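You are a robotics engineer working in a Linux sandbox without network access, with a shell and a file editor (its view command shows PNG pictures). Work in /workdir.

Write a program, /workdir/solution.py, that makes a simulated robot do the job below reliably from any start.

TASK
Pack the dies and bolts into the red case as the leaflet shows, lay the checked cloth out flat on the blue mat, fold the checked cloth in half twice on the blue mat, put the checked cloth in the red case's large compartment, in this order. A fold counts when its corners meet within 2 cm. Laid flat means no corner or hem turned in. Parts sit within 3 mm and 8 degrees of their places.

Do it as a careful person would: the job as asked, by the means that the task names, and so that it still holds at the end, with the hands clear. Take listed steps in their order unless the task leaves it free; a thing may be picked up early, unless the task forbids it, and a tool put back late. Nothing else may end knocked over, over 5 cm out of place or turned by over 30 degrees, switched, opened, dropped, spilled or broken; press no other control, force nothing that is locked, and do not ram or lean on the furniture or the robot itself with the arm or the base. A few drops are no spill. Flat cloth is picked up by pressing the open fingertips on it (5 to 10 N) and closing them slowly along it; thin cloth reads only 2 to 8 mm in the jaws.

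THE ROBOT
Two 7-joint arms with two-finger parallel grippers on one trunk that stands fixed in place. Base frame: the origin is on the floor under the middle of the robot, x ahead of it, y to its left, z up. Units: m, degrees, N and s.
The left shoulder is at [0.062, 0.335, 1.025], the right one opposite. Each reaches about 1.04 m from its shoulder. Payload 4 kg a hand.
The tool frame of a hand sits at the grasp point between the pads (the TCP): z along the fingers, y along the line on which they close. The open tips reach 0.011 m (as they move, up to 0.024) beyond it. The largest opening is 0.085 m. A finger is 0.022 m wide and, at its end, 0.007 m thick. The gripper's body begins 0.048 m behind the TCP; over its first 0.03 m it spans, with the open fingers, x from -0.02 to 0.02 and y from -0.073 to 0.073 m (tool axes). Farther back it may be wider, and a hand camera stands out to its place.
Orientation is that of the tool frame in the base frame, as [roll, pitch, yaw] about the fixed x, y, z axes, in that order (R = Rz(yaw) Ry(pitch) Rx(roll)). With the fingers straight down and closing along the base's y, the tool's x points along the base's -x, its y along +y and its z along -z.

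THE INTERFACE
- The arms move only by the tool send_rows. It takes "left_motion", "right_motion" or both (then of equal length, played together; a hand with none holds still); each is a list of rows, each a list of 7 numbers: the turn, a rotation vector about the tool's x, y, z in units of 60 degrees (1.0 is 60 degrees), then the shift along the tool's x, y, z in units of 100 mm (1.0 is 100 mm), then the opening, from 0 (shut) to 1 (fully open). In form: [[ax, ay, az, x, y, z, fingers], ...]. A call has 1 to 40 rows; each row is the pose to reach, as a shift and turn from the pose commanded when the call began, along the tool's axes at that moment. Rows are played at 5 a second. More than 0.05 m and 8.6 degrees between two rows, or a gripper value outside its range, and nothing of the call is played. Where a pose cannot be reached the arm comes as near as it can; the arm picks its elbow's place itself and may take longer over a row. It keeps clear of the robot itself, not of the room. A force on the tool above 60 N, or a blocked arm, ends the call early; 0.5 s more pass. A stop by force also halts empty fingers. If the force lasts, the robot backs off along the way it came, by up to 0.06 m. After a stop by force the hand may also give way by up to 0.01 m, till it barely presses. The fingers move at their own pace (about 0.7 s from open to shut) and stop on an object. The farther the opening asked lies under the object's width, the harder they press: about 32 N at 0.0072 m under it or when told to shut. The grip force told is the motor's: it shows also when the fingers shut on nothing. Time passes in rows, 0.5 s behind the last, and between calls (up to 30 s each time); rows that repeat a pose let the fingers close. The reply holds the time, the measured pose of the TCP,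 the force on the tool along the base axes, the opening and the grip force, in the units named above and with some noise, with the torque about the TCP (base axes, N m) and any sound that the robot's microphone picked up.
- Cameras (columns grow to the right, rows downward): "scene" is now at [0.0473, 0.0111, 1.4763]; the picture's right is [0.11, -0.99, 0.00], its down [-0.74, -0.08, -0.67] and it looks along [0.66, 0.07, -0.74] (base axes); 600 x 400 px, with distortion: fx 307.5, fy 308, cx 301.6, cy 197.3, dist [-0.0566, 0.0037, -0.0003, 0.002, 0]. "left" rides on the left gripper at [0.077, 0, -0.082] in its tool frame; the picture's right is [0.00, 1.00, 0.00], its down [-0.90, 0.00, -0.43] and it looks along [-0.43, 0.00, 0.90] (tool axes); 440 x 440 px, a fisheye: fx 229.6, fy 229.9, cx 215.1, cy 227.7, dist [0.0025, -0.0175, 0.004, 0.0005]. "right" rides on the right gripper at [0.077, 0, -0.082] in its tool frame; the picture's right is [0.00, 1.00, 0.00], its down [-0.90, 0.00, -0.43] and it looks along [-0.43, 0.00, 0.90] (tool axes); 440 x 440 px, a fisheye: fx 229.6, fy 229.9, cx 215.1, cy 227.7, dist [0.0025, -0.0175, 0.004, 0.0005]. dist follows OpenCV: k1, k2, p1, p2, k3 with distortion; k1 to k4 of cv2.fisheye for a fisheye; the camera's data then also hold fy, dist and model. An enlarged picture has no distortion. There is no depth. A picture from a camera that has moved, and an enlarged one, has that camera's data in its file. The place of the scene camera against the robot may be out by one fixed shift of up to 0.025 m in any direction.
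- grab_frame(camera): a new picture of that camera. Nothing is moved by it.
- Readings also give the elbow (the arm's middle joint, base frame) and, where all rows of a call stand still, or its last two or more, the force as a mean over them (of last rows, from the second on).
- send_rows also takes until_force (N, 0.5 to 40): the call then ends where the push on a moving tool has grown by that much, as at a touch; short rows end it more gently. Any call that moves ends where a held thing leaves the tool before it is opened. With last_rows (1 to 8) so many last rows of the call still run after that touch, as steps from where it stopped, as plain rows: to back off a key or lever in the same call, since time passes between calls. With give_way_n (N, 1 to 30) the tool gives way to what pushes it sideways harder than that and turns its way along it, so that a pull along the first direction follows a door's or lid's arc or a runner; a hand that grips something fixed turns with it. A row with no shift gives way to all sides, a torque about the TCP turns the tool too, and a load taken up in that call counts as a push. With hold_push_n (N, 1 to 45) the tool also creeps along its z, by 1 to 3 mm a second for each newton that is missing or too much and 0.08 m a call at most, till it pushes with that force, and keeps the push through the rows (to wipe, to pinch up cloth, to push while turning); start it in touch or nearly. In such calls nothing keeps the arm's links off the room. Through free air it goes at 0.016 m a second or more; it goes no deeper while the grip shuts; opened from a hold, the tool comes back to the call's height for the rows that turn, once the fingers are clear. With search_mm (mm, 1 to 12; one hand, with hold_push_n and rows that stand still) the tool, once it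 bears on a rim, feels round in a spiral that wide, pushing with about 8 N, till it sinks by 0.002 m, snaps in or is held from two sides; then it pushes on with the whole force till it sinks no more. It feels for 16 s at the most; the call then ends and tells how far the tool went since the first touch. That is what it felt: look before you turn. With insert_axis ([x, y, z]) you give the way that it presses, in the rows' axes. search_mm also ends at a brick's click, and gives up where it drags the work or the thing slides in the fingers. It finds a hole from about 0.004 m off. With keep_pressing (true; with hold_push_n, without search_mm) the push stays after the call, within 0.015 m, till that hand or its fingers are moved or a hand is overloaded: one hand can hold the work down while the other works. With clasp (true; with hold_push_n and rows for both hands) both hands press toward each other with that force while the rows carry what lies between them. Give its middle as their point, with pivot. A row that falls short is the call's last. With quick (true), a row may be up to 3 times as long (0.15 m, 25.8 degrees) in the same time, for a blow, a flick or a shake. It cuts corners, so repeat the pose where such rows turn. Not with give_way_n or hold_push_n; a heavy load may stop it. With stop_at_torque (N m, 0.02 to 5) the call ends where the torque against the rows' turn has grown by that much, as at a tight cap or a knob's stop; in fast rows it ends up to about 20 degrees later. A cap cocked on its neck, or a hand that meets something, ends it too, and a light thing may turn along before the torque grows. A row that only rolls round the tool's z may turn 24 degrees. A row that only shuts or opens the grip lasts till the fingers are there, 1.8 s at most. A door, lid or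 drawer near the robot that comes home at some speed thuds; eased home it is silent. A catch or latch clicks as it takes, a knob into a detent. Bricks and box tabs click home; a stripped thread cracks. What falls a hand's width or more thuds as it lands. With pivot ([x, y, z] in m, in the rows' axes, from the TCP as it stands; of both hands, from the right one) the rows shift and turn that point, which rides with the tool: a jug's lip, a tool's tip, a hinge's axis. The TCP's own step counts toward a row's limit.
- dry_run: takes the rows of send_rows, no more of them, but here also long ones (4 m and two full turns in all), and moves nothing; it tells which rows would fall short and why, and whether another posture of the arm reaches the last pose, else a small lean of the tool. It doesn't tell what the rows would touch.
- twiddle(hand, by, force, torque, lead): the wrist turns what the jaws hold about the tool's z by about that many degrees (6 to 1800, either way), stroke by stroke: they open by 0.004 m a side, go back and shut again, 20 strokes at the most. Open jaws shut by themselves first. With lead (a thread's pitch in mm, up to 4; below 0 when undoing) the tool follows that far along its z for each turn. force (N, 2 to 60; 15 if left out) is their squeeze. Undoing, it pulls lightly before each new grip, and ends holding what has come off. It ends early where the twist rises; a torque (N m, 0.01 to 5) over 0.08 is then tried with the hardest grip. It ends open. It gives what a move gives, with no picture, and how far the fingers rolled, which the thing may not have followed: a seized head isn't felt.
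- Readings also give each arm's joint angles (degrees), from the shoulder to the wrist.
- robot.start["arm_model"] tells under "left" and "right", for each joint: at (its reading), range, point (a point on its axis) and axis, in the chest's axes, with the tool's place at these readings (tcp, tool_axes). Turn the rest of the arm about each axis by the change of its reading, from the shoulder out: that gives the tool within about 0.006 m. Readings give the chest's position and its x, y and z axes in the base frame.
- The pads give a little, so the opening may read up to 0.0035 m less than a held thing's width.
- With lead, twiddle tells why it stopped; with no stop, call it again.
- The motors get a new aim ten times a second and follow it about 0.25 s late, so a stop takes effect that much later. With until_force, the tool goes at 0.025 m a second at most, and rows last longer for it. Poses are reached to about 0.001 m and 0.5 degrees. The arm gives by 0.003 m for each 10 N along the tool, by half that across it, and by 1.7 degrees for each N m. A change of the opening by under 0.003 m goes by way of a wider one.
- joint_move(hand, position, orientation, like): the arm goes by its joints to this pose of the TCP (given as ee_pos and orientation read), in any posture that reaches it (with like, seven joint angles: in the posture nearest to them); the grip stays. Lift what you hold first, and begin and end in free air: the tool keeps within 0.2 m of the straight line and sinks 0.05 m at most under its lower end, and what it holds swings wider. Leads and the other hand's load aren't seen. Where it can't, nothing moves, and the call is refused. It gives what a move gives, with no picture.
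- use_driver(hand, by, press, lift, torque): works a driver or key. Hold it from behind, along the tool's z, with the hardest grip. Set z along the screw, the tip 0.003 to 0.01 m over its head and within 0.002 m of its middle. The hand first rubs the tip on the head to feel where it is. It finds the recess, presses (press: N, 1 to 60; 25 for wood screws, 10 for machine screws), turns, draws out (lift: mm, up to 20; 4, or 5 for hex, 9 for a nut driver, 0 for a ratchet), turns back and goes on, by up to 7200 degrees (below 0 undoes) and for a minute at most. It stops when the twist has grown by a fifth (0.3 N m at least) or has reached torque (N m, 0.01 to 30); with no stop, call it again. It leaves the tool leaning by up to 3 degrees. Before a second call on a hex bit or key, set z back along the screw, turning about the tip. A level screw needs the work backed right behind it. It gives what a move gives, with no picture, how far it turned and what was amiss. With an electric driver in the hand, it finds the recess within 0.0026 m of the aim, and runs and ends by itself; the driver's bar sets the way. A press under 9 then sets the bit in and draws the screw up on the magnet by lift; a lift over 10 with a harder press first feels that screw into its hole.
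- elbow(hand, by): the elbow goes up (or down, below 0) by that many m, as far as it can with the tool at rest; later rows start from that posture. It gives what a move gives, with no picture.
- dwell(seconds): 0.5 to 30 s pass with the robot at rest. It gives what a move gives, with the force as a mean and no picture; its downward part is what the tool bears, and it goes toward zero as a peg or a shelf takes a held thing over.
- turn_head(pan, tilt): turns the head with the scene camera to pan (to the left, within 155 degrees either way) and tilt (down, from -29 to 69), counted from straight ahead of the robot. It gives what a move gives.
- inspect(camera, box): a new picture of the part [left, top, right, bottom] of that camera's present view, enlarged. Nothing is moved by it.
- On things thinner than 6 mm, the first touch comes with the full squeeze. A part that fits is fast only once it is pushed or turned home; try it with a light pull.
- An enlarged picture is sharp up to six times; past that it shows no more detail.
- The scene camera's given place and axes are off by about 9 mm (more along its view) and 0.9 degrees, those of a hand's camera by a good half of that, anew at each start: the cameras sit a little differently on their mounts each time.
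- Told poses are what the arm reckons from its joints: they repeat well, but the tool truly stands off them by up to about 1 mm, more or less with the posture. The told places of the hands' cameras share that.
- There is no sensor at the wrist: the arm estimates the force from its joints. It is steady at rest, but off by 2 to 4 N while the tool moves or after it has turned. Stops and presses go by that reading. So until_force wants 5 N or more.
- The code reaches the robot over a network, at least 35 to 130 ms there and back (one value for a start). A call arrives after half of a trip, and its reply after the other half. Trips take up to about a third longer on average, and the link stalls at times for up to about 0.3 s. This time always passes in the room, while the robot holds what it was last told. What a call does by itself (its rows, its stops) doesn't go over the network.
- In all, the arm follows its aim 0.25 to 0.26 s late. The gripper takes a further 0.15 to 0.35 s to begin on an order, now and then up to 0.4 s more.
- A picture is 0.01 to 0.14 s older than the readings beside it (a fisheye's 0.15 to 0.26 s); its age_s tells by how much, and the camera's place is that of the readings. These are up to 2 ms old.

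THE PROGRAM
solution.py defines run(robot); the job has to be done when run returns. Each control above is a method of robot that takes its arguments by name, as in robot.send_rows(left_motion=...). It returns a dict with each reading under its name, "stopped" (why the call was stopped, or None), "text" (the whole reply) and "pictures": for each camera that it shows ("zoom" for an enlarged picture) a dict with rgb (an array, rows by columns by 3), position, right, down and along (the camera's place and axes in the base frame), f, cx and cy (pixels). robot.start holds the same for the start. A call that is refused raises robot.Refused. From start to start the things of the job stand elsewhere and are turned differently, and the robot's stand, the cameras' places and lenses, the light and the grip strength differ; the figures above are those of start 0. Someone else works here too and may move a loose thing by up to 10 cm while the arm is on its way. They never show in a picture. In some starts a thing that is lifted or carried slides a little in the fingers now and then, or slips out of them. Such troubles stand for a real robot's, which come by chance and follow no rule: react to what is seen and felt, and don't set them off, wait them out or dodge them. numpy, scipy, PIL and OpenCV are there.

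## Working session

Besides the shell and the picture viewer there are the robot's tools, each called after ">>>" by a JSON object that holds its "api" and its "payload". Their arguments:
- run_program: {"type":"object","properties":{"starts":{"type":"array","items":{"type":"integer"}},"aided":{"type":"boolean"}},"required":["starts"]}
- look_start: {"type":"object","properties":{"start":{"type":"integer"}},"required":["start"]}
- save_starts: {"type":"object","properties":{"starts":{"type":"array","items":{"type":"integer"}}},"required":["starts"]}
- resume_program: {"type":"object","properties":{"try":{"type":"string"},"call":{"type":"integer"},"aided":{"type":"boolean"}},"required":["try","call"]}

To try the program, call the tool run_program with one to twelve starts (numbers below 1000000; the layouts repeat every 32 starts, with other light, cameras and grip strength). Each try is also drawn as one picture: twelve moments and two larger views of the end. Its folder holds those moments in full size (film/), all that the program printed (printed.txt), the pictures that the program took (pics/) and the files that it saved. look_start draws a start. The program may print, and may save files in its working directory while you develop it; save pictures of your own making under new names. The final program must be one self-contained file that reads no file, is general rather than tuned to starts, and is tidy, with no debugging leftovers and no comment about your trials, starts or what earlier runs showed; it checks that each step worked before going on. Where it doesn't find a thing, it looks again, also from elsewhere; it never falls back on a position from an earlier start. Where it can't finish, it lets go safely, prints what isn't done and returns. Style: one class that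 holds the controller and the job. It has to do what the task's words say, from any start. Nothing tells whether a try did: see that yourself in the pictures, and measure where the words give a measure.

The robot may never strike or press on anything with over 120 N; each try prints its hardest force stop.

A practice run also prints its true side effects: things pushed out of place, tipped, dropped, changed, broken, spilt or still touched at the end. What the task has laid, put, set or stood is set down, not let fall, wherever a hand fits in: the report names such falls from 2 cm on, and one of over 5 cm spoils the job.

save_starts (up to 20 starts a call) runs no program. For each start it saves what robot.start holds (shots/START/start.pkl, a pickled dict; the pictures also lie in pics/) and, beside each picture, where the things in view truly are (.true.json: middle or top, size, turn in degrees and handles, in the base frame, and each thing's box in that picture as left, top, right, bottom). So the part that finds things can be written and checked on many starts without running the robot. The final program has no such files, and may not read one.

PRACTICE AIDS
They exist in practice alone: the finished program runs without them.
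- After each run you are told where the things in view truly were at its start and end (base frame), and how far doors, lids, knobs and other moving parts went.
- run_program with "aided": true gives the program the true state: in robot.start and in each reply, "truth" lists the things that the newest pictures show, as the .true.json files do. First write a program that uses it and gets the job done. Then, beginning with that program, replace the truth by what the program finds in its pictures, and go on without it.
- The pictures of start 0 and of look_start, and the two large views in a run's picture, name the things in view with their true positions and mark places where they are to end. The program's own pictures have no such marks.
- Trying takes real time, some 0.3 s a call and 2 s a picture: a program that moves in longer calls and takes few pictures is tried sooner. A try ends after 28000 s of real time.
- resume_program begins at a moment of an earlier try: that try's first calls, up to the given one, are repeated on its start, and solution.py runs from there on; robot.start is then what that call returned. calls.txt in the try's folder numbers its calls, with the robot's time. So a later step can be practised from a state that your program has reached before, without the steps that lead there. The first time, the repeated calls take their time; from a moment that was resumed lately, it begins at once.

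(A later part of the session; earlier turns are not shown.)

```bash
cd /workdir && ls && ls src tools exp && wc -l src/* && cat src/00_head.py src/05_helpers.py
```

```text
exp
pics
runs
shots
solution.py
src
start0
tools
view
exp:
base.py
dev.py
e1.py
e10.py
e11.py
e12.py
e13.py
e2.py
e3.py
e4.py
e5.py
e6.py
e7.py
e8.py
e9.py
eb.py
f1.py

src:
00_head.py
05_helpers.py
10_arm.py
20_vision.py
40_cloth.py

tools:
build.py
case_ba.py
cl.sh
common.py
core.py
cs.py
cv.py
ed.py
elb.py
fake.py
last.sh
ld.py
lg.sh
mont.py
ov.py
t1.py
t2.py
t3.py
tab.py
tab2.py
tab3.py
   62 src/00_head.py
  126 src/05_helpers.py
  252 src/10_arm.py
  194 src/20_vision.py
  472 src/40_cloth.py
 1106 total
"""Packs the die set into the red case, then spreads, folds and stows the checked cloth.

Places are given in the table frame: its origin lies on the table top under the middle of
the blue mat, x points away from the robot, y to the left and z up.  A hand's pose is the
vector (x, y, z, heading, pitch, roll, gap): the camera's side of the hand faces the
heading, the fingers lean toward it by the pitch, and the gap is the opening asked for.
"""

import itertools
import re
from collections import namedtuple

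import cv2
import numpy as np
from scipy import ndimage
from scipy.optimize import least_squares
from scipy.spatial.transform import Rotation

HANDS = ("left", "right")
X, Y, Z, HEADING, PITCH, ROLL, GAP = range(7)
UP = np.array([0.0, 0.0, 1.0])
OPEN = 0.085
FINGER_WIDTH = 0.022
USUAL_TABLE_HEIGHT = 0.74
MAT_HALF = np.array([0.183, 0.178])
MAT_TOP = 0.002

# Balls that cover a hand, in its tool frame: x, y, y per unit of gap, z, z per unit of the
# fingertips' reach, radius.  The first FINGER_BALLS of them are the fingers' ends.
HAND_BALLS = np.array(
    [(x, side * 0.004, side * 0.5, z, 1, 0.005) for side in (-1, 1)
     for x in (-0.007, 0, 0.007) for z in (-0.004, -0.013)]
    + [(x, side * 0.007, side * 0.5, z, 1, 0.008) for side in (-1, 1)
       for x in (-0.005, 0.005) for z in (-0.024, -0.035)]
    + [ball for side in (-1, 1) for ball in (
        (0, side * 0.014, side * 0.5, -0.050, 1, 0.016),
        (0, side * 0.030, side * 0.35, -0.056, 0.5, 0.020),
        (0, side * 0.042, side * 0.15, -0.072, 0, 0.020),
        (0.055, side * 0.028, 0, -0.155, 0, 0.026))]
    + [(0, 0, 0, -0.075, 0, 0.032), (0, 0, 0, -0.11, 0, 0.043), (0, 0, 0, -0.16, 0, 0.047),
       (0, 0, 0, -0.21, 0, 0.047), (0, 0, 0, -0.26, 0, 0.05), (0.079, 0, 0, -0.093, 0, 0.028)])
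FINGER_BALLS = 20
ARM_RADII = np.concatenate([HAND_BALLS[:, -1], np.full(6, 0.06)])

COMPARTMENT = np.array([-0.063, 0.0])

CLOTH_SIDE = 0.265
CLOTH_PLACE = np.array([-0.015, 0.0])
FOLDED_PLACE = np.array([-0.068, 0.0])
PINCH_GAP = 0.03
SCOOP_GAP = 0.052
# Fingers on cloth always lean a little: their edges take it along, where flat ends would slide.
LEANS = (-24, -18, -12, *range(12, 66, 6))
MAP_STEP = 0.001
MAP_HALF = MAT_HALF - 0.004

# A tip of the cloth's outline: where it is, the heading into the cloth, the angle between
# its sides, and whether it is one of the cloth's own corners.
Tip = namedtuple("Tip", "point inward angle corner")
# The cloth as seen on the mat: maps of how deep a spot lies within it and of its red
# lines, its outline (anticlockwise), its area and its tips.
Cloth = namedtuple("Cloth", "depth lines outline area tips")

def direction(degrees):
    """Level unit vectors (x, y) for headings."""
    angle = np.radians(degrees)
    return np.stack([np.cos(angle), np.sin(angle)], axis=-1)


def bearing(vector):
    """Headings of level vectors."""
    vector = np.asarray(vector)
    return np.degrees(np.arctan2(vector[..., 1], vector[..., 0]))


def wrap(degrees, period=360.0):
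    """Angles brought within half a period of zero."""
    return (degrees + period / 2) % period - period / 2


def length(vector):
    return np.linalg.norm(vector, axis=-1)


def unit(vector):
    return vector / np.maximum(length(vector), 1e-12)[..., None]


def turned(points, degrees):
    """Level points turned about the origin."""
    cos, sin = direction(degrees)
    return np.asarray(points) @ np.array([[cos, sin], [-sin, cos]])


def at_height(points, z):
    """Level points given a height."""
    points = np.asarray(points, float)
    return np.stack(np.broadcast_arrays(points[..., 0], points[..., 1], z), axis=-1)


def combinations(*values):
    """Every combination of the given values, one to a row."""
    return np.array(list(itertools.product(*values)), float)


def tool_axes(pose):
    """The tool's axes (columns) of a pose, or of rows of poses."""
    angles = np.stack([180 + pose[..., ROLL], -pose[..., PITCH], pose[..., HEADING]], axis=-1)
    return Rotation.from_euler("xyz", angles, degrees=True).as_matrix()


def poses_from(places, rotations, gap):
    """Rows of poses from TCP places and the tool's rotations."""
    roll, pitch, heading = rotations.as_euler("xyz", degrees=True).T
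    return np.column_stack([places, heading, -pitch, wrap(roll - 180), np.full(len(places), gap)])


def changed(pose, by=(0, 0, 0), z=None, gap=None):
    """A copy of a pose (or rows of poses): shifted, at another height or with another gap."""
    pose = np.array(pose, float)
    pose[..., :3] += by
    if z is not None:
        pose[..., Z] = z
    if gap is not None:
        pose[..., GAP] = gap
    return pose


def tip_reach(gap):
    """How far the fingertips stand beyond the TCP: they swing on links as they open."""
    return np.sqrt(0.0572 ** 2 - (gap / 2 - 0.006) ** 2) - 0.0332


def sample(image, pixels):
    """Image values at fractional pixels (column, row); NaN outside the image."""
    flat = np.nan_to_num(pixels.reshape(-1, 2), nan=-9).astype(np.float32)
    rows = np.pad(flat, ((0, -len(flat) % 1024), (0, 0))).reshape(-1, 1024, 2)
    values = cv2.remap(image, rows, None, cv2.INTER_LINEAR, borderValue=(np.nan,) * 4)
    depth = image.shape[2:]
    return values.reshape(-1, *depth)[:len(flat)].reshape(pixels.shape[:-1] + depth)


def blueness(rgb):
    return (rgb[..., 2] - rgb[..., 0]) / (rgb[..., 2] + rgb[..., 0] + 12)


def redness(rgb):
    return (rgb[..., 0] - rgb[..., 1]) / (rgb[..., 0] + rgb[..., 1] + 12)


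def is_mat(rgb):
    return (blueness(rgb) > 0.19) & (rgb[..., 2] > 1.1 * rgb[..., 1])


def disc(radius):
    return cv2.getStructuringElement(cv2.MORPH_ELLIPSE, (2 * radius + 1, 2 * radius + 1))


def largest_patch(mask):
    """The largest connected part of a mask."""
    labels, count = ndimage.label(mask)
    return labels == 1 + np.argmax(np.bincount(labels.ravel())[1:]) if count else mask > 0


def level_grid(centre, half, step):
    """Level points that cover a rectangle: x grows along the rows' index, y along the columns'."""
    spans = [np.arange(-h, h + step / 2, step) for h in np.broadcast_to(half, 2)]
    return np.stack(np.meshgrid(*spans, indexing="ij"), axis=-1) + np.asarray(centre)[:2]


def on_map(image, points):
    """The values of a map of the mat at level points; zero off the mat."""
    return np.nan_to_num(sample(image, ((points + MAP_HALF) / MAP_STEP)[..., ::-1]))


def touching(points, headings, pitches, rolls, gap):
    """Rows of poses with the fingertips' middle over the points, their lowest edge at that height."""
    poses = np.column_stack(np.broadcast_arrays(0, 0, 0, headings, pitches, rolls, gap)).astype(float)
    axes = tool_axes(poses)
    poses[:, :3] = points - axes[:, :, 2] * tip_reach(gap)
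    poses[:, Z] += np.abs(axes[:, 2, :2]) @ (0.01, gap / 2 + 0.007)
    return poses


def fingertips(pose):
    """The point under the fingertips' middle, at the height of their lowest edge."""
    return pose[:3] - touching(np.zeros(3), *pose[HEADING:])[0, :3]
```

```bash
cd /workdir && cat src/10_arm.py
```

```text
class DieSetJob:
    """The controller of the two arms, and the job that they do."""

    def __init__(self, robot):
        self.robot = robot
        self.readings = dict(robot.start)
        self.arm_model = robot.start["arm_model"]
        self.gap = dict.fromkeys(HANDS, OPEN)
        # The table frame (x, y, z, heading) in the base frame, as each arm and the head see it.
        self.frame = {name: np.array([0, 0, USUAL_TABLE_HEIGHT, 0]) for name in (*HANDS, "scene")}
        # How each camera truly sits on its mount: a shift and a turn in the camera's own axes.
        self.mount = {name: np.zeros(6) for name in self.frame}
        self.first_pictures = {name: self.prepare(robot.start["pictures"][name], name)
                               for name in self.frame}
        self.lens = {hand: self.camera_on_tool(hand) for hand in HANDS}
        self.table_ends = [-np.inf, np.inf]
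        self.near_hand, self.far_hand = HANDS
        self.rest = {}
        self.case = None
        self.loose = []
        self.packed = {}
        self.heap = np.zeros((0, 2))
        self.lifted_by = []
        self.chance = np.random.default_rng(0)

    # ------------------------------------------------------------------ readings

    def call(self, control, **arguments):
        reply = getattr(self.robot, control)(**arguments)
        self.readings.update(reply)
        return reply

    def to_table(self, name, point, axes):
        """A base-frame point and axes, as told for an arm or camera, in the table frame."""
        turn = Rotation.from_euler("z", -self.frame[name][3], degrees=True).as_matrix()
        return turn @ (np.asarray(point) - self.frame[name][:3]), turn @ axes

    def joints(self, hand):
        return np.array(self.readings[hand + "_joint angles"], float)

    def width(self, hand):
        return self.readings[hand + "_gripper_width"]

    def shoulder(self, hand):
        point = np.add(self.readings["chest position"], self.arm_model[hand]["point"][1])
        return self.to_table(hand, point, np.eye(3))[0]

    def outward(self, hand, points):
        """The heading from the hand's shoulder to points."""
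        return bearing(np.asarray(points)[..., :2] - self.shoulder(hand)[:2])

    def handedness(self, hand):
        """+1 where the arm's first and last joints count to the left, else -1."""
        return np.sign(self.arm_model[hand]["axis"][0][2])

    def pose(self, hand):
        """The hand's measured pose; its heading counts on as the wrist is wound."""
        place = self.to_table(hand, self.readings[hand + "_ee_pos"], np.eye(3))[0]
        roll, pitch, yaw = self.readings[hand + "_orientation"]
        wound = self.outward(hand, place) + 0.5 * self.handedness(hand) * self.joints(hand)[6]
        heading = wound + wrap(yaw - self.frame[hand][3] - wound)
        return np.array([*place, heading, -pitch, wrap(roll - 180), self.gap[hand]])

    def other(self, hand):
        return HANDS[1 - HANDS.index(hand)]

    # ------------------------------------------------------------------ the arms' model

    def chain(self, hand, joints):
        """For rows of joint angles: the joints' points and axes, the TCP and the tool's axes."""
        model = self.arm_model[hand]
        shift, turn = self.to_table(hand, self.readings["chest position"], np.eye(3))
        turn = np.tile(turn, (len(joints), 1, 1))
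        points, axes = [], []
        for point, axis, angles in zip(np.array(model["point"]), unit(np.array(model["axis"])),
                                       np.radians(joints - model["at"]).T):
            points.append(turn @ point + shift)
            axes.append(turn @ axis)
            turn = turn @ Rotation.from_rotvec(angles[:, None] * axis).as_matrix()
            shift = points[-1] - turn @ point
        return (np.stack(points, 1), np.stack(axes, 1), turn @ model["tcp"] + shift,
                turn @ np.transpose(model["tool_axes"]))

    def follow(self, hand, joints, poses, rounds, swivels=True):
        """Joint angles that reach the poses by the least change, as the arm itself picks them.

        Also tells which of them get there, with some play left in every joint."""
        goal_axes = tool_axes(poses)
        for _ in range(rounds):
            points, axes, tcp, tool = self.chain(hand, joints)
            twist = Rotation.from_matrix(goal_axes @ tool.transpose(0, 2, 1)).as_rotvec()
            error = np.concatenate([poses[..., :3] - tcp, 0.3 * twist], axis=1)
            effect = np.concatenate([np.cross(axes, tcp[:, None] - points), 0.3 * axes], axis=2)
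            effect[:, 2] *= swivels
            square = effect.transpose(0, 2, 1) @ effect + 2e-5 * np.eye(6)
            step = np.degrees(effect @ np.linalg.solve(square, error[..., None]))[..., 0]
            joints = joints + step / np.maximum(1, np.abs(step).max(1, keepdims=True) / 20)
        low, high = np.transpose(self.arm_model[hand]["range"])
        play = np.minimum(joints - low, high - joints).min(1)
        return joints, (length(error) < 0.002) & (play > 6) & (joints[:, 3] > 15)

    def postures(self, hand, poses, swivel=0.0):
        """Elbow-up joint angles for rows of poses, and which poses are within reach."""
        out = self.outward(hand, poses[:, :3] - 0.3 * tool_axes(poses)[:, :, 2])
        sign = self.handedness(hand)
        seeds = np.stack(np.broadcast_arrays(
            sign * (out + self.frame[hand][3]) + 0.6 * swivel, 35.0, swivel, 80.0, -0.6 * swivel,
            60.0, sign * wrap(poses[:, HEADING] - out)), axis=1)
        return self.follow(hand, seeds, poses, 14, swivels=False)

    def hand_balls(self, poses):
        """The middles of the balls that cover a hand, for rows of poses."""
        x, y, y_by_gap, z, z_by_reach, _ = HAND_BALLS.T
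        gap = poses[:, GAP, None]
        local = np.stack(np.broadcast_arrays(x, y + y_by_gap * gap,
                                             z + z_by_reach * tip_reach(gap)), axis=-1)
        return poses[:, None, :3] + local @ tool_axes(poses).transpose(0, 2, 1)

    def arm_balls(self, hand, joints, poses):
        """The middles of the balls that cover the hand, and the forearm from the elbow on."""
        points = self.chain(hand, joints)[0]
        forearm = np.linspace(points[:, 3], points[:, 5], 6, axis=1)
        return np.concatenate([self.hand_balls(poses), forearm], axis=1)

    def room_clearance(self, balls):
        """Room left to walls at the table's ends, to the table, and to the leaflet's stand."""
        x, y, z = np.moveaxis(balls, -1, 0)
        sides = np.minimum(y - self.table_ends[0], self.table_ends[1] - y)
        behind = MAT_HALF[0] + 0.04 + 0.45 * z - x
        return np.minimum((np.minimum(sides, behind) - ARM_RADII).min(-1),
                          (z - ARM_RADII + 0.012)[..., FINGER_BALLS:].min(-1))

    def arms_clearance(self, balls, others):
        """Room left between two arms, each given by the middles of its balls."""
        radii = ARM_RADII[FINGER_BALLS:]
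        gaps = length(balls[..., FINGER_BALLS:, None, :] - others[..., None, FINGER_BALLS:, :])
        return (gaps - radii[:, None] - radii).min((-1, -2))

    def usable(self, hand, poses, margin=0.012):
        """Which of the poses the hand can take, clear of the room and with a well-bent wrist."""
        joints, reached = self.postures(hand, poses)
        clear = self.room_clearance(self.arm_balls(hand, joints, poses)) > margin
        bent = (joints[:, 3] > 30) & (joints[:, 5] > 12)
        return reached & clear & bent & (np.abs(joints[:, 6]) < 158)

    def sweep(self, hand, joints, path):
        """From each of several postures: the arm's balls along a path, and the least room left."""
        swept, least = [], np.full(len(joints), np.inf)
        for pose in path:
            poses = np.tile(pose, (len(joints), 1))
            joints, reached = self.follow(hand, joints, poses, 3)
            swept.append(self.arm_balls(hand, joints, poses))
            elbow = np.abs(swept[-1][:, -6, Y, None] - self.table_ends).min(1) - ARM_RADII[-6] - 0.02
            room = np.minimum(self.room_clearance(swept[-1]), elbow)
            least = np.minimum(least, np.where(reached, room, -0.1))
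        return np.array(swept), least

    def rehearse(self, ways):
        """The postures in which the arms best set out on their ways, and the room they then keep.

        An elbow drifts as its hand moves, so it may have to be swivelled beforehand."""
        paths, swivels = self.paths(ways, 0.045), np.arange(-45.0, 46, 15)
        starts, swept, merits = [], [], []
        for hand in HANDS:
            now = self.pose(hand)
            postures, reached = self.postures(hand, np.tile(now, (len(swivels), 1)), swivels)
            starts.append(np.vstack([self.joints(hand), postures[reached & (hand in ways)]]))
            effort = np.abs(starts[-1] - starts[-1][0]).max(1)
            balls, room = self.sweep(hand, starts[-1], paths.get(hand, [now]))
            swept.append(balls)
            merits.append(np.minimum(room, 0.004) - 2e-5 * effort - 0.002 * (effort > 0))
        apart = self.arms_clearance(swept[0][:, :, None], swept[1][:, None]).min(0)
        merit = merits[0][:, None] + merits[1] + np.minimum(apart, 0.004)
        best = np.unravel_index(np.argmax(merit), merit.shape)
        return merit[best], {hand: joints[index] for hand, joints, index in zip(HANDS, starts, best) if index}

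    # ------------------------------------------------------------------ moving

    def unwound(self, hand, pose, before):
        """The pose with its heading counted the way that the wrist can get there."""
        pose = np.array(pose, float)
        small_turn = abs(wrap(pose[HEADING] - before[HEADING])) < 20
        middle = before[HEADING] if small_turn else self.outward(hand, pose)
        pose[HEADING] = middle + wrap(pose[HEADING] - middle)
        return pose

    def paths(self, ways, step):
        """Cuts each hand's way (a list of poses) into rows, the hands keeping in step."""
        paths = {hand: [self.pose(hand)] for hand in ways}
        for goals in zip(*ways.values()):
            goals = {hand: self.unwound(hand, goal, paths[hand][-1])
                     for hand, goal in zip(ways, goals)}
            moves = np.abs([goal - paths[hand][-1] for hand, goal in goals.items()])
            turns = np.hypot(moves[:, HEADING] + moves[:, ROLL], moves[:, PITCH])
            count = int(np.ceil(max(length(moves[:, :3]).max() / step, turns.max() / 8, 1)))
            for hand, goal in goals.items():
                rows = np.linspace(paths[hand][-1], goal, count + 1)[1:]
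                paths[hand].extend(changed(rows, gap=goal[GAP]))
        return {hand: np.array(path[1:]) for hand, path in paths.items()}

    def move(self, ways, step=0.045, **options):
        """Moves hands straight from pose to pose; returns why they stopped early, or None."""
        paths, done = self.paths(ways, step), 0
        while done < max(map(len, paths.values())):
            motions = {}
            for hand, path in paths.items():
                now, rows = self.pose(hand), path[done:done + 40]
                axes = tool_axes(now)
                turns = Rotation.from_matrix(axes.T @ tool_axes(rows)).as_rotvec(degrees=True)
                motions[hand + "_motion"] = np.column_stack([
                    turns / 60, (rows[:, :3] - now[:3]) @ axes / 0.1,
                    np.clip(rows[:, GAP] / OPEN, 0, 1)]).tolist()
                self.gap[hand] = rows[-1, GAP]
            stopped = self.call("send_rows", **motions, **options)["stopped"]
            # Whoever carries a thing checks the grip afterwards; the move itself is seen through.
            emptied = re.search(r"row (\d+).*left the tool", stopped or "")
            if stopped and not emptied:
                return stopped
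            done += max(int(emptied[1]) - 1, 0) if emptied else 40
        return None

    def swing_to(self, hand, pose, joints):
        """Takes the arm to a pose by its joints, ending in the given posture."""
        frame = self.frame[hand]
        position = at_height(turned(pose[:2], frame[3]), pose[Z]) + frame[:3]
        orientation = wrap(np.array([180 + pose[ROLL], -pose[PITCH], pose[HEADING] + frame[3]]))
        self.call("joint_move", hand=hand, position=position.tolist(),
                  orientation=orientation.tolist(), like=joints.tolist())

    def go(self, *alternatives, step=0.045):
        """Moves hands along the first of some alternative ways that leaves room, or else the best."""
        rehearsed = []
        for ways in alternatives:
            rehearsed.append((*self.rehearse(ways), ways))
            if rehearsed[-1][0] > 0.011:
                break
        _, postures, ways = max(rehearsed, key=lambda result: result[0])
        for hand, joints in postures.items():
            self.swing_to(hand, self.pose(hand), joints)
        return self.move(ways, step)

    def travel(self, goals, height=0.11):
        """Takes hands to their goals above the things on the table, together or in turn."""
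        def way(hand, waits):
            now, goal = self.pose(hand), goals[hand]
            up, over = (changed(pose, z=max(pose[Z], height)) for pose in (now, goal))
            return [up, *{None: [], True: [up], False: [over]}[waits], over, goal, goal]

        in_turn = [{hand: way(hand, hand == last) for hand in goals} for last in goals]
        return self.go({hand: way(hand, None) for hand in goals}, *in_turn[:2 * len(goals) - 2])
```

```bash
cd /workdir && cat src/20_vision.py
```

```text
    # ------------------------------------------------------------------ cameras

    def prepare(self, picture, camera):
        return dict(picture, camera=camera, rgb=np.asarray(picture["rgb"], np.float32))

    def camera_pose(self, picture):
        """Where the camera of a picture truly stood, and its axes (right, down, along)."""
        axes = np.column_stack([picture["right"], picture["down"], picture["along"]])
        place, axes = self.to_table(picture["camera"], picture["position"], axes)
        return self.remount(picture["camera"], place, axes)

    def remount(self, camera, place, axes):
        mount = self.mount[camera]
        return place + axes @ mount[:3], axes @ Rotation.from_rotvec(mount[3:]).as_matrix()

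    def camera_on_tool(self, hand):
        """The told place and axes of a hand's camera in the tool frame."""
        place, axes = self.camera_pose(self.first_pictures[hand])
        pose = self.pose(hand)
        return (place - pose[:3]) @ tool_axes(pose), tool_axes(pose).T @ axes

    def project(self, picture, points, camera_pose=None):
        """The pixels (column, row) at which points show in a picture."""
        place, axes = camera_pose or self.camera_pose(picture)
        seen = (points - place) @ axes
        if picture.get("model") == "fisheye":
            off_axis = np.maximum(length(seen[..., :2]), 1e-9)
            angle = np.minimum(np.arctan2(off_axis, seen[..., 2]), 1.5)
            bent = angle * np.polyval([*picture["dist"][::-1], 1], angle ** 2)
            flat = seen[..., :2] * (bent / off_axis)[..., None]
        else:
            flat = seen[..., :2] / np.maximum(seen[..., 2:], 1e-3)
            if "dist" in picture:
                k1, k2, _, _, k3 = picture["dist"]
                flat = flat * np.polyval([k3, k2, k1, 1], np.minimum(length(flat), 1.6) ** 2)[..., None]
        focus = (picture["f"], picture.get("fy", picture["f"]))
        return flat * focus + (picture["cx"], picture["cy"])

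    def colours(self, picture, points):
        return sample(picture["rgb"], self.project(picture, points))

    def photograph(self, camera):
        return self.prepare(self.call("grab_frame", camera=camera)["pictures"][camera], camera)

    def enlarge(self, hand, points):
        """An enlarged picture, from a hand's camera, of the space around the given points."""
        pose, (place, axes) = self.pose(hand), self.lens[hand]
        camera = self.remount(hand, pose[:3] + tool_axes(pose) @ place, tool_axes(pose) @ axes)
        whole = self.first_pictures[hand]
        pixels = self.project(whole, points.reshape(-1, 3), camera)
        size = np.array(whole["rgb"].shape[1::-1])
        low = np.clip(pixels.min(0), 0, size - 40)
        box = np.concatenate([low, np.clip(pixels.max(0), low + 40, size)]).round().astype(int)
        reply = self.call("inspect", camera=hand, box=box.tolist())
        return self.prepare(reply["pictures"]["zoom"], hand)

    def viewpoint(self, hand, target, radius, distance, turn=0.0, slant=0.0):
        """A pose from which the camera sees a disc on the table past the open fingers.

        It comes as near as the arm allows to the wished turn of the hand from the arm's
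        direction, and to the wished slant of the line of sight from the vertical."""
        turns, slants = combinations(np.arange(-120, 121, 15), np.arange(-15, 61, 5)).T
        lens_tilt = np.degrees(np.arcsin(-self.lens[hand][1][0, 2]))
        tilt = lens_tilt + min(11 - np.degrees(np.arctan2(radius, distance)), 0)
        sight = (Rotation.from_euler("z", self.outward(hand, target), degrees=True)
                 * Rotation.from_euler("y", -slants[:, None], degrees=True))
        tool = (sight * Rotation.from_euler("z", turns[:, None], degrees=True)
                * Rotation.from_euler("xy", (180, -tilt), degrees=True))
        places = at_height(target, 0) + sight.apply(UP) * distance - tool.apply(self.lens[hand][0])
        poses = poses_from(places, tool, OPEN)
        cost = 0.3 * np.abs(turns - turn) + np.abs(slants - slant)
        good = self.usable(hand, poses, 0.03) & (poses[:, Z] > 0.09) & (poses[:, PITCH] < 70)
        if not good.any():
            raise RuntimeError(f"the {hand} hand finds no place to look from")
        return poses[good][np.argmin(cost[good])]

    # ------------------------------------------------------------------ the workplace

    def find_mat(self, pictures):
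        """Sets the table frame roughly from the blue patch in the pictures, if it is there."""
        step = 0.005
        ground = level_grid((0.5, 0), (0.7, 1.0), step)
        for frame in self.frame.values():
            frame[:] = 0, 0, USUAL_TABLE_HEIGHT, 0
        blue = np.any([is_mat(self.colours(p, at_height(ground, 0))) for p in pictures], axis=0)
        patch = largest_patch(cv2.morphologyEx(blue.astype(np.uint8), cv2.MORPH_OPEN, disc(2)))
        if patch.sum() * step ** 2 < 2.4 * MAT_HALF.prod():
            return False
        centre, sides, angle = cv2.minAreaRect(ground[patch].astype(np.float32))
        heading = bearing(centre) + wrap(angle - bearing(centre), 90)
        for frame in self.frame.values():
            frame[:] = *centre, USUAL_TABLE_HEIGHT, heading
        return bool(np.abs(np.array(sides) - MAT_HALF.sum()).max() < 0.07)

    def find_table_ends(self, pictures):
        """Finds where the table top's colour ends to either side: a wall may stand there."""
        step = 0.004
        for index, side in enumerate((-1, 1)):
            strip = level_grid((-0.03, MAT_HALF[1] + 0.33), (0.15, 0.32), step) * (1, side)
            ends = []
            for picture in pictures:
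                rgb = self.colours(picture, at_height(strip, 0))
                tint = np.where(rgb.max(-1) > 50, redness(rgb), np.nan)
                drop = np.nan_to_num(tint[:, :-6] - tint[:, 6:])
                share = ((drop > 0.04) & (tint[:, :-6] < 0.12) & (tint[:, 6:] < -0.01)).mean(0)
                wide = np.flatnonzero(share > 0.6)
                if len(wide):
                    ends.append(abs(strip[0, int(wide[wide < wide[0] + 8].mean()) + 3, 1]))
            if ends:
                self.table_ends[index] = side * np.median(ends)

    def mat_edges(self, picture, reach):
        """Points on the mat's edges, the edges' directions, and the pixels where they show."""
        outward = np.repeat(direction(np.arange(4) * 90.0), 40, axis=0)
        along = turned(outward, 90)
        points = (outward + along * np.tile(np.linspace(-0.93, 0.93, 40), 4)[:, None]) * MAT_HALF
        offsets = np.linspace(-reach, reach, 61)
        lines = at_height(points[:, None] + outward[:, None] * offsets[:, None], MAT_TOP)
        rgb = self.colours(picture, lines)
        blue = np.nan_to_num(rgb[..., 2] - rgb[..., 0])
        inner, outer = np.median(blue[:, :12], axis=1), np.median(blue[:, -12:], axis=1)
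        share = (blue - outer[:, None]) / np.maximum(inner - outer, 1)[:, None]
        edge = (np.clip(2 * share - 0.5, 0, 1).sum(1) - 30.5) * (offsets[1] - offsets[0])
        good = (is_mat(rgb[:, :12]).all(1) & ~is_mat(rgb[:, -12:]).any(1)
                & (rgb[:, -12:].min((1, 2)) > 0.7 * rgb[:, 0, 1]))
        pixels = self.project(picture, at_height(points + outward * edge[:, None], MAT_TOP))
        return points[good], along[good], pixels[good]

    def calibrate(self, hand, pictures):
        """Fits the table frame and the camera's seat to the mat's edges in the pictures."""
        def misfit(values):
            self.frame[hand], self.mount[hand] = values[:4], values[4:10]
            errors = [values[4:7] / 0.02, values[7:10] / 0.03, values[10:] / 0.5]
            for picture, (points, along, pixels) in zip(pictures, edges):
                here = self.project(picture, at_height(points, MAT_TOP))
                ahead = self.project(picture, at_height(points + 0.002 * along, MAT_TOP))
                errors.append(((pixels - here) * turned(unit(ahead - here), 90)).sum(1) + values[10])
            return np.concatenate(errors)

        values = np.concatenate([self.frame[hand], self.mount[hand], [0]])
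        for reach in (0.04, 0.02, 0.01, 0.008):
            edges = [self.mat_edges(picture, reach) for picture in pictures]
            values = least_squares(misfit, values, loss="soft_l1", f_scale=0.3, x_scale="jac").x
            errors = misfit(values)
        if len(errors) < 150 or np.median(np.abs(errors)) > 0.6:
            raise RuntimeError(f"the {hand} camera's pictures of the mat do not agree")
        return errors

    def off_walls(self, pose):
        """The pose moved so far from the walls that the hand can turn right round."""
        pose = np.array(pose, float)
        pose[Y] = np.clip(pose[Y], self.table_ends[0] + 0.15, self.table_ends[1] - 0.15)
        return pose

    def resting_pose(self, hand):
        """A pose on the hand's own side in which the arm is out of the other one's way."""
        shoulder = self.shoulder(hand)
        aside = 0.12 * np.sign(shoulder[Y] - self.shoulder(self.other(hand))[Y])
        return self.off_walls([shoulder[X] + 0.38, shoulder[Y] + aside, 0.2, 0, 0, 0, OPEN])

    def find_workplace(self):
        """Finds the mat and the walls, brings the arms into working posture, and calibrates."""
        pictures = list(self.first_pictures.values())
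        pan, tilt = self.readings["head pan, tilt"]
        for turn in (25, -25, 60, -60, None):
            if self.find_mat(pictures):
                break
            if turn is None:
                raise RuntimeError("the blue mat is not to be seen")
            self.call("turn_head", pan=pan + turn, tilt=tilt)
            pictures.append(self.photograph("scene"))
        self.find_table_ends(pictures)
        self.near_hand, self.far_hand = sorted(HANDS, key=lambda h: length(self.shoulder(h)[:2]))
        for hand in (self.far_hand, self.near_hand):
            pose = self.pose(hand)
            if self.off_walls(pose)[Y] != pose[Y]:
                self.move({hand: [self.off_walls(pose)]})
            self.rest[hand] = self.resting_pose(hand)
            self.swing_to(hand, self.rest[hand], self.postures(hand, self.rest[hand][None])[0][0])
        for hand in (self.far_hand, self.near_hand):
            views = [self.first_pictures[hand]]
            for distance, turn, slant in ((0.27, -75, 0), (0.33, 0, 40), (0.27, 75, 0)):
                self.take_turn(hand, self.viewpoint(hand, np.zeros(2), 0.15, distance, turn, slant))
                views.append(self.photograph(hand))
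            self.calibrate(hand, views)
        self.find_table_ends(views)

    def take_turn(self, hand, goal, height=0.11):
        """Takes one hand to a pose, the other one having made room."""
        other = self.other(hand)
        if length(self.pose(other)[:3] - self.rest[other][:3]) > 0.05:
            self.travel({other: self.rest[other]})
        return self.travel({hand: goal}, height)
```

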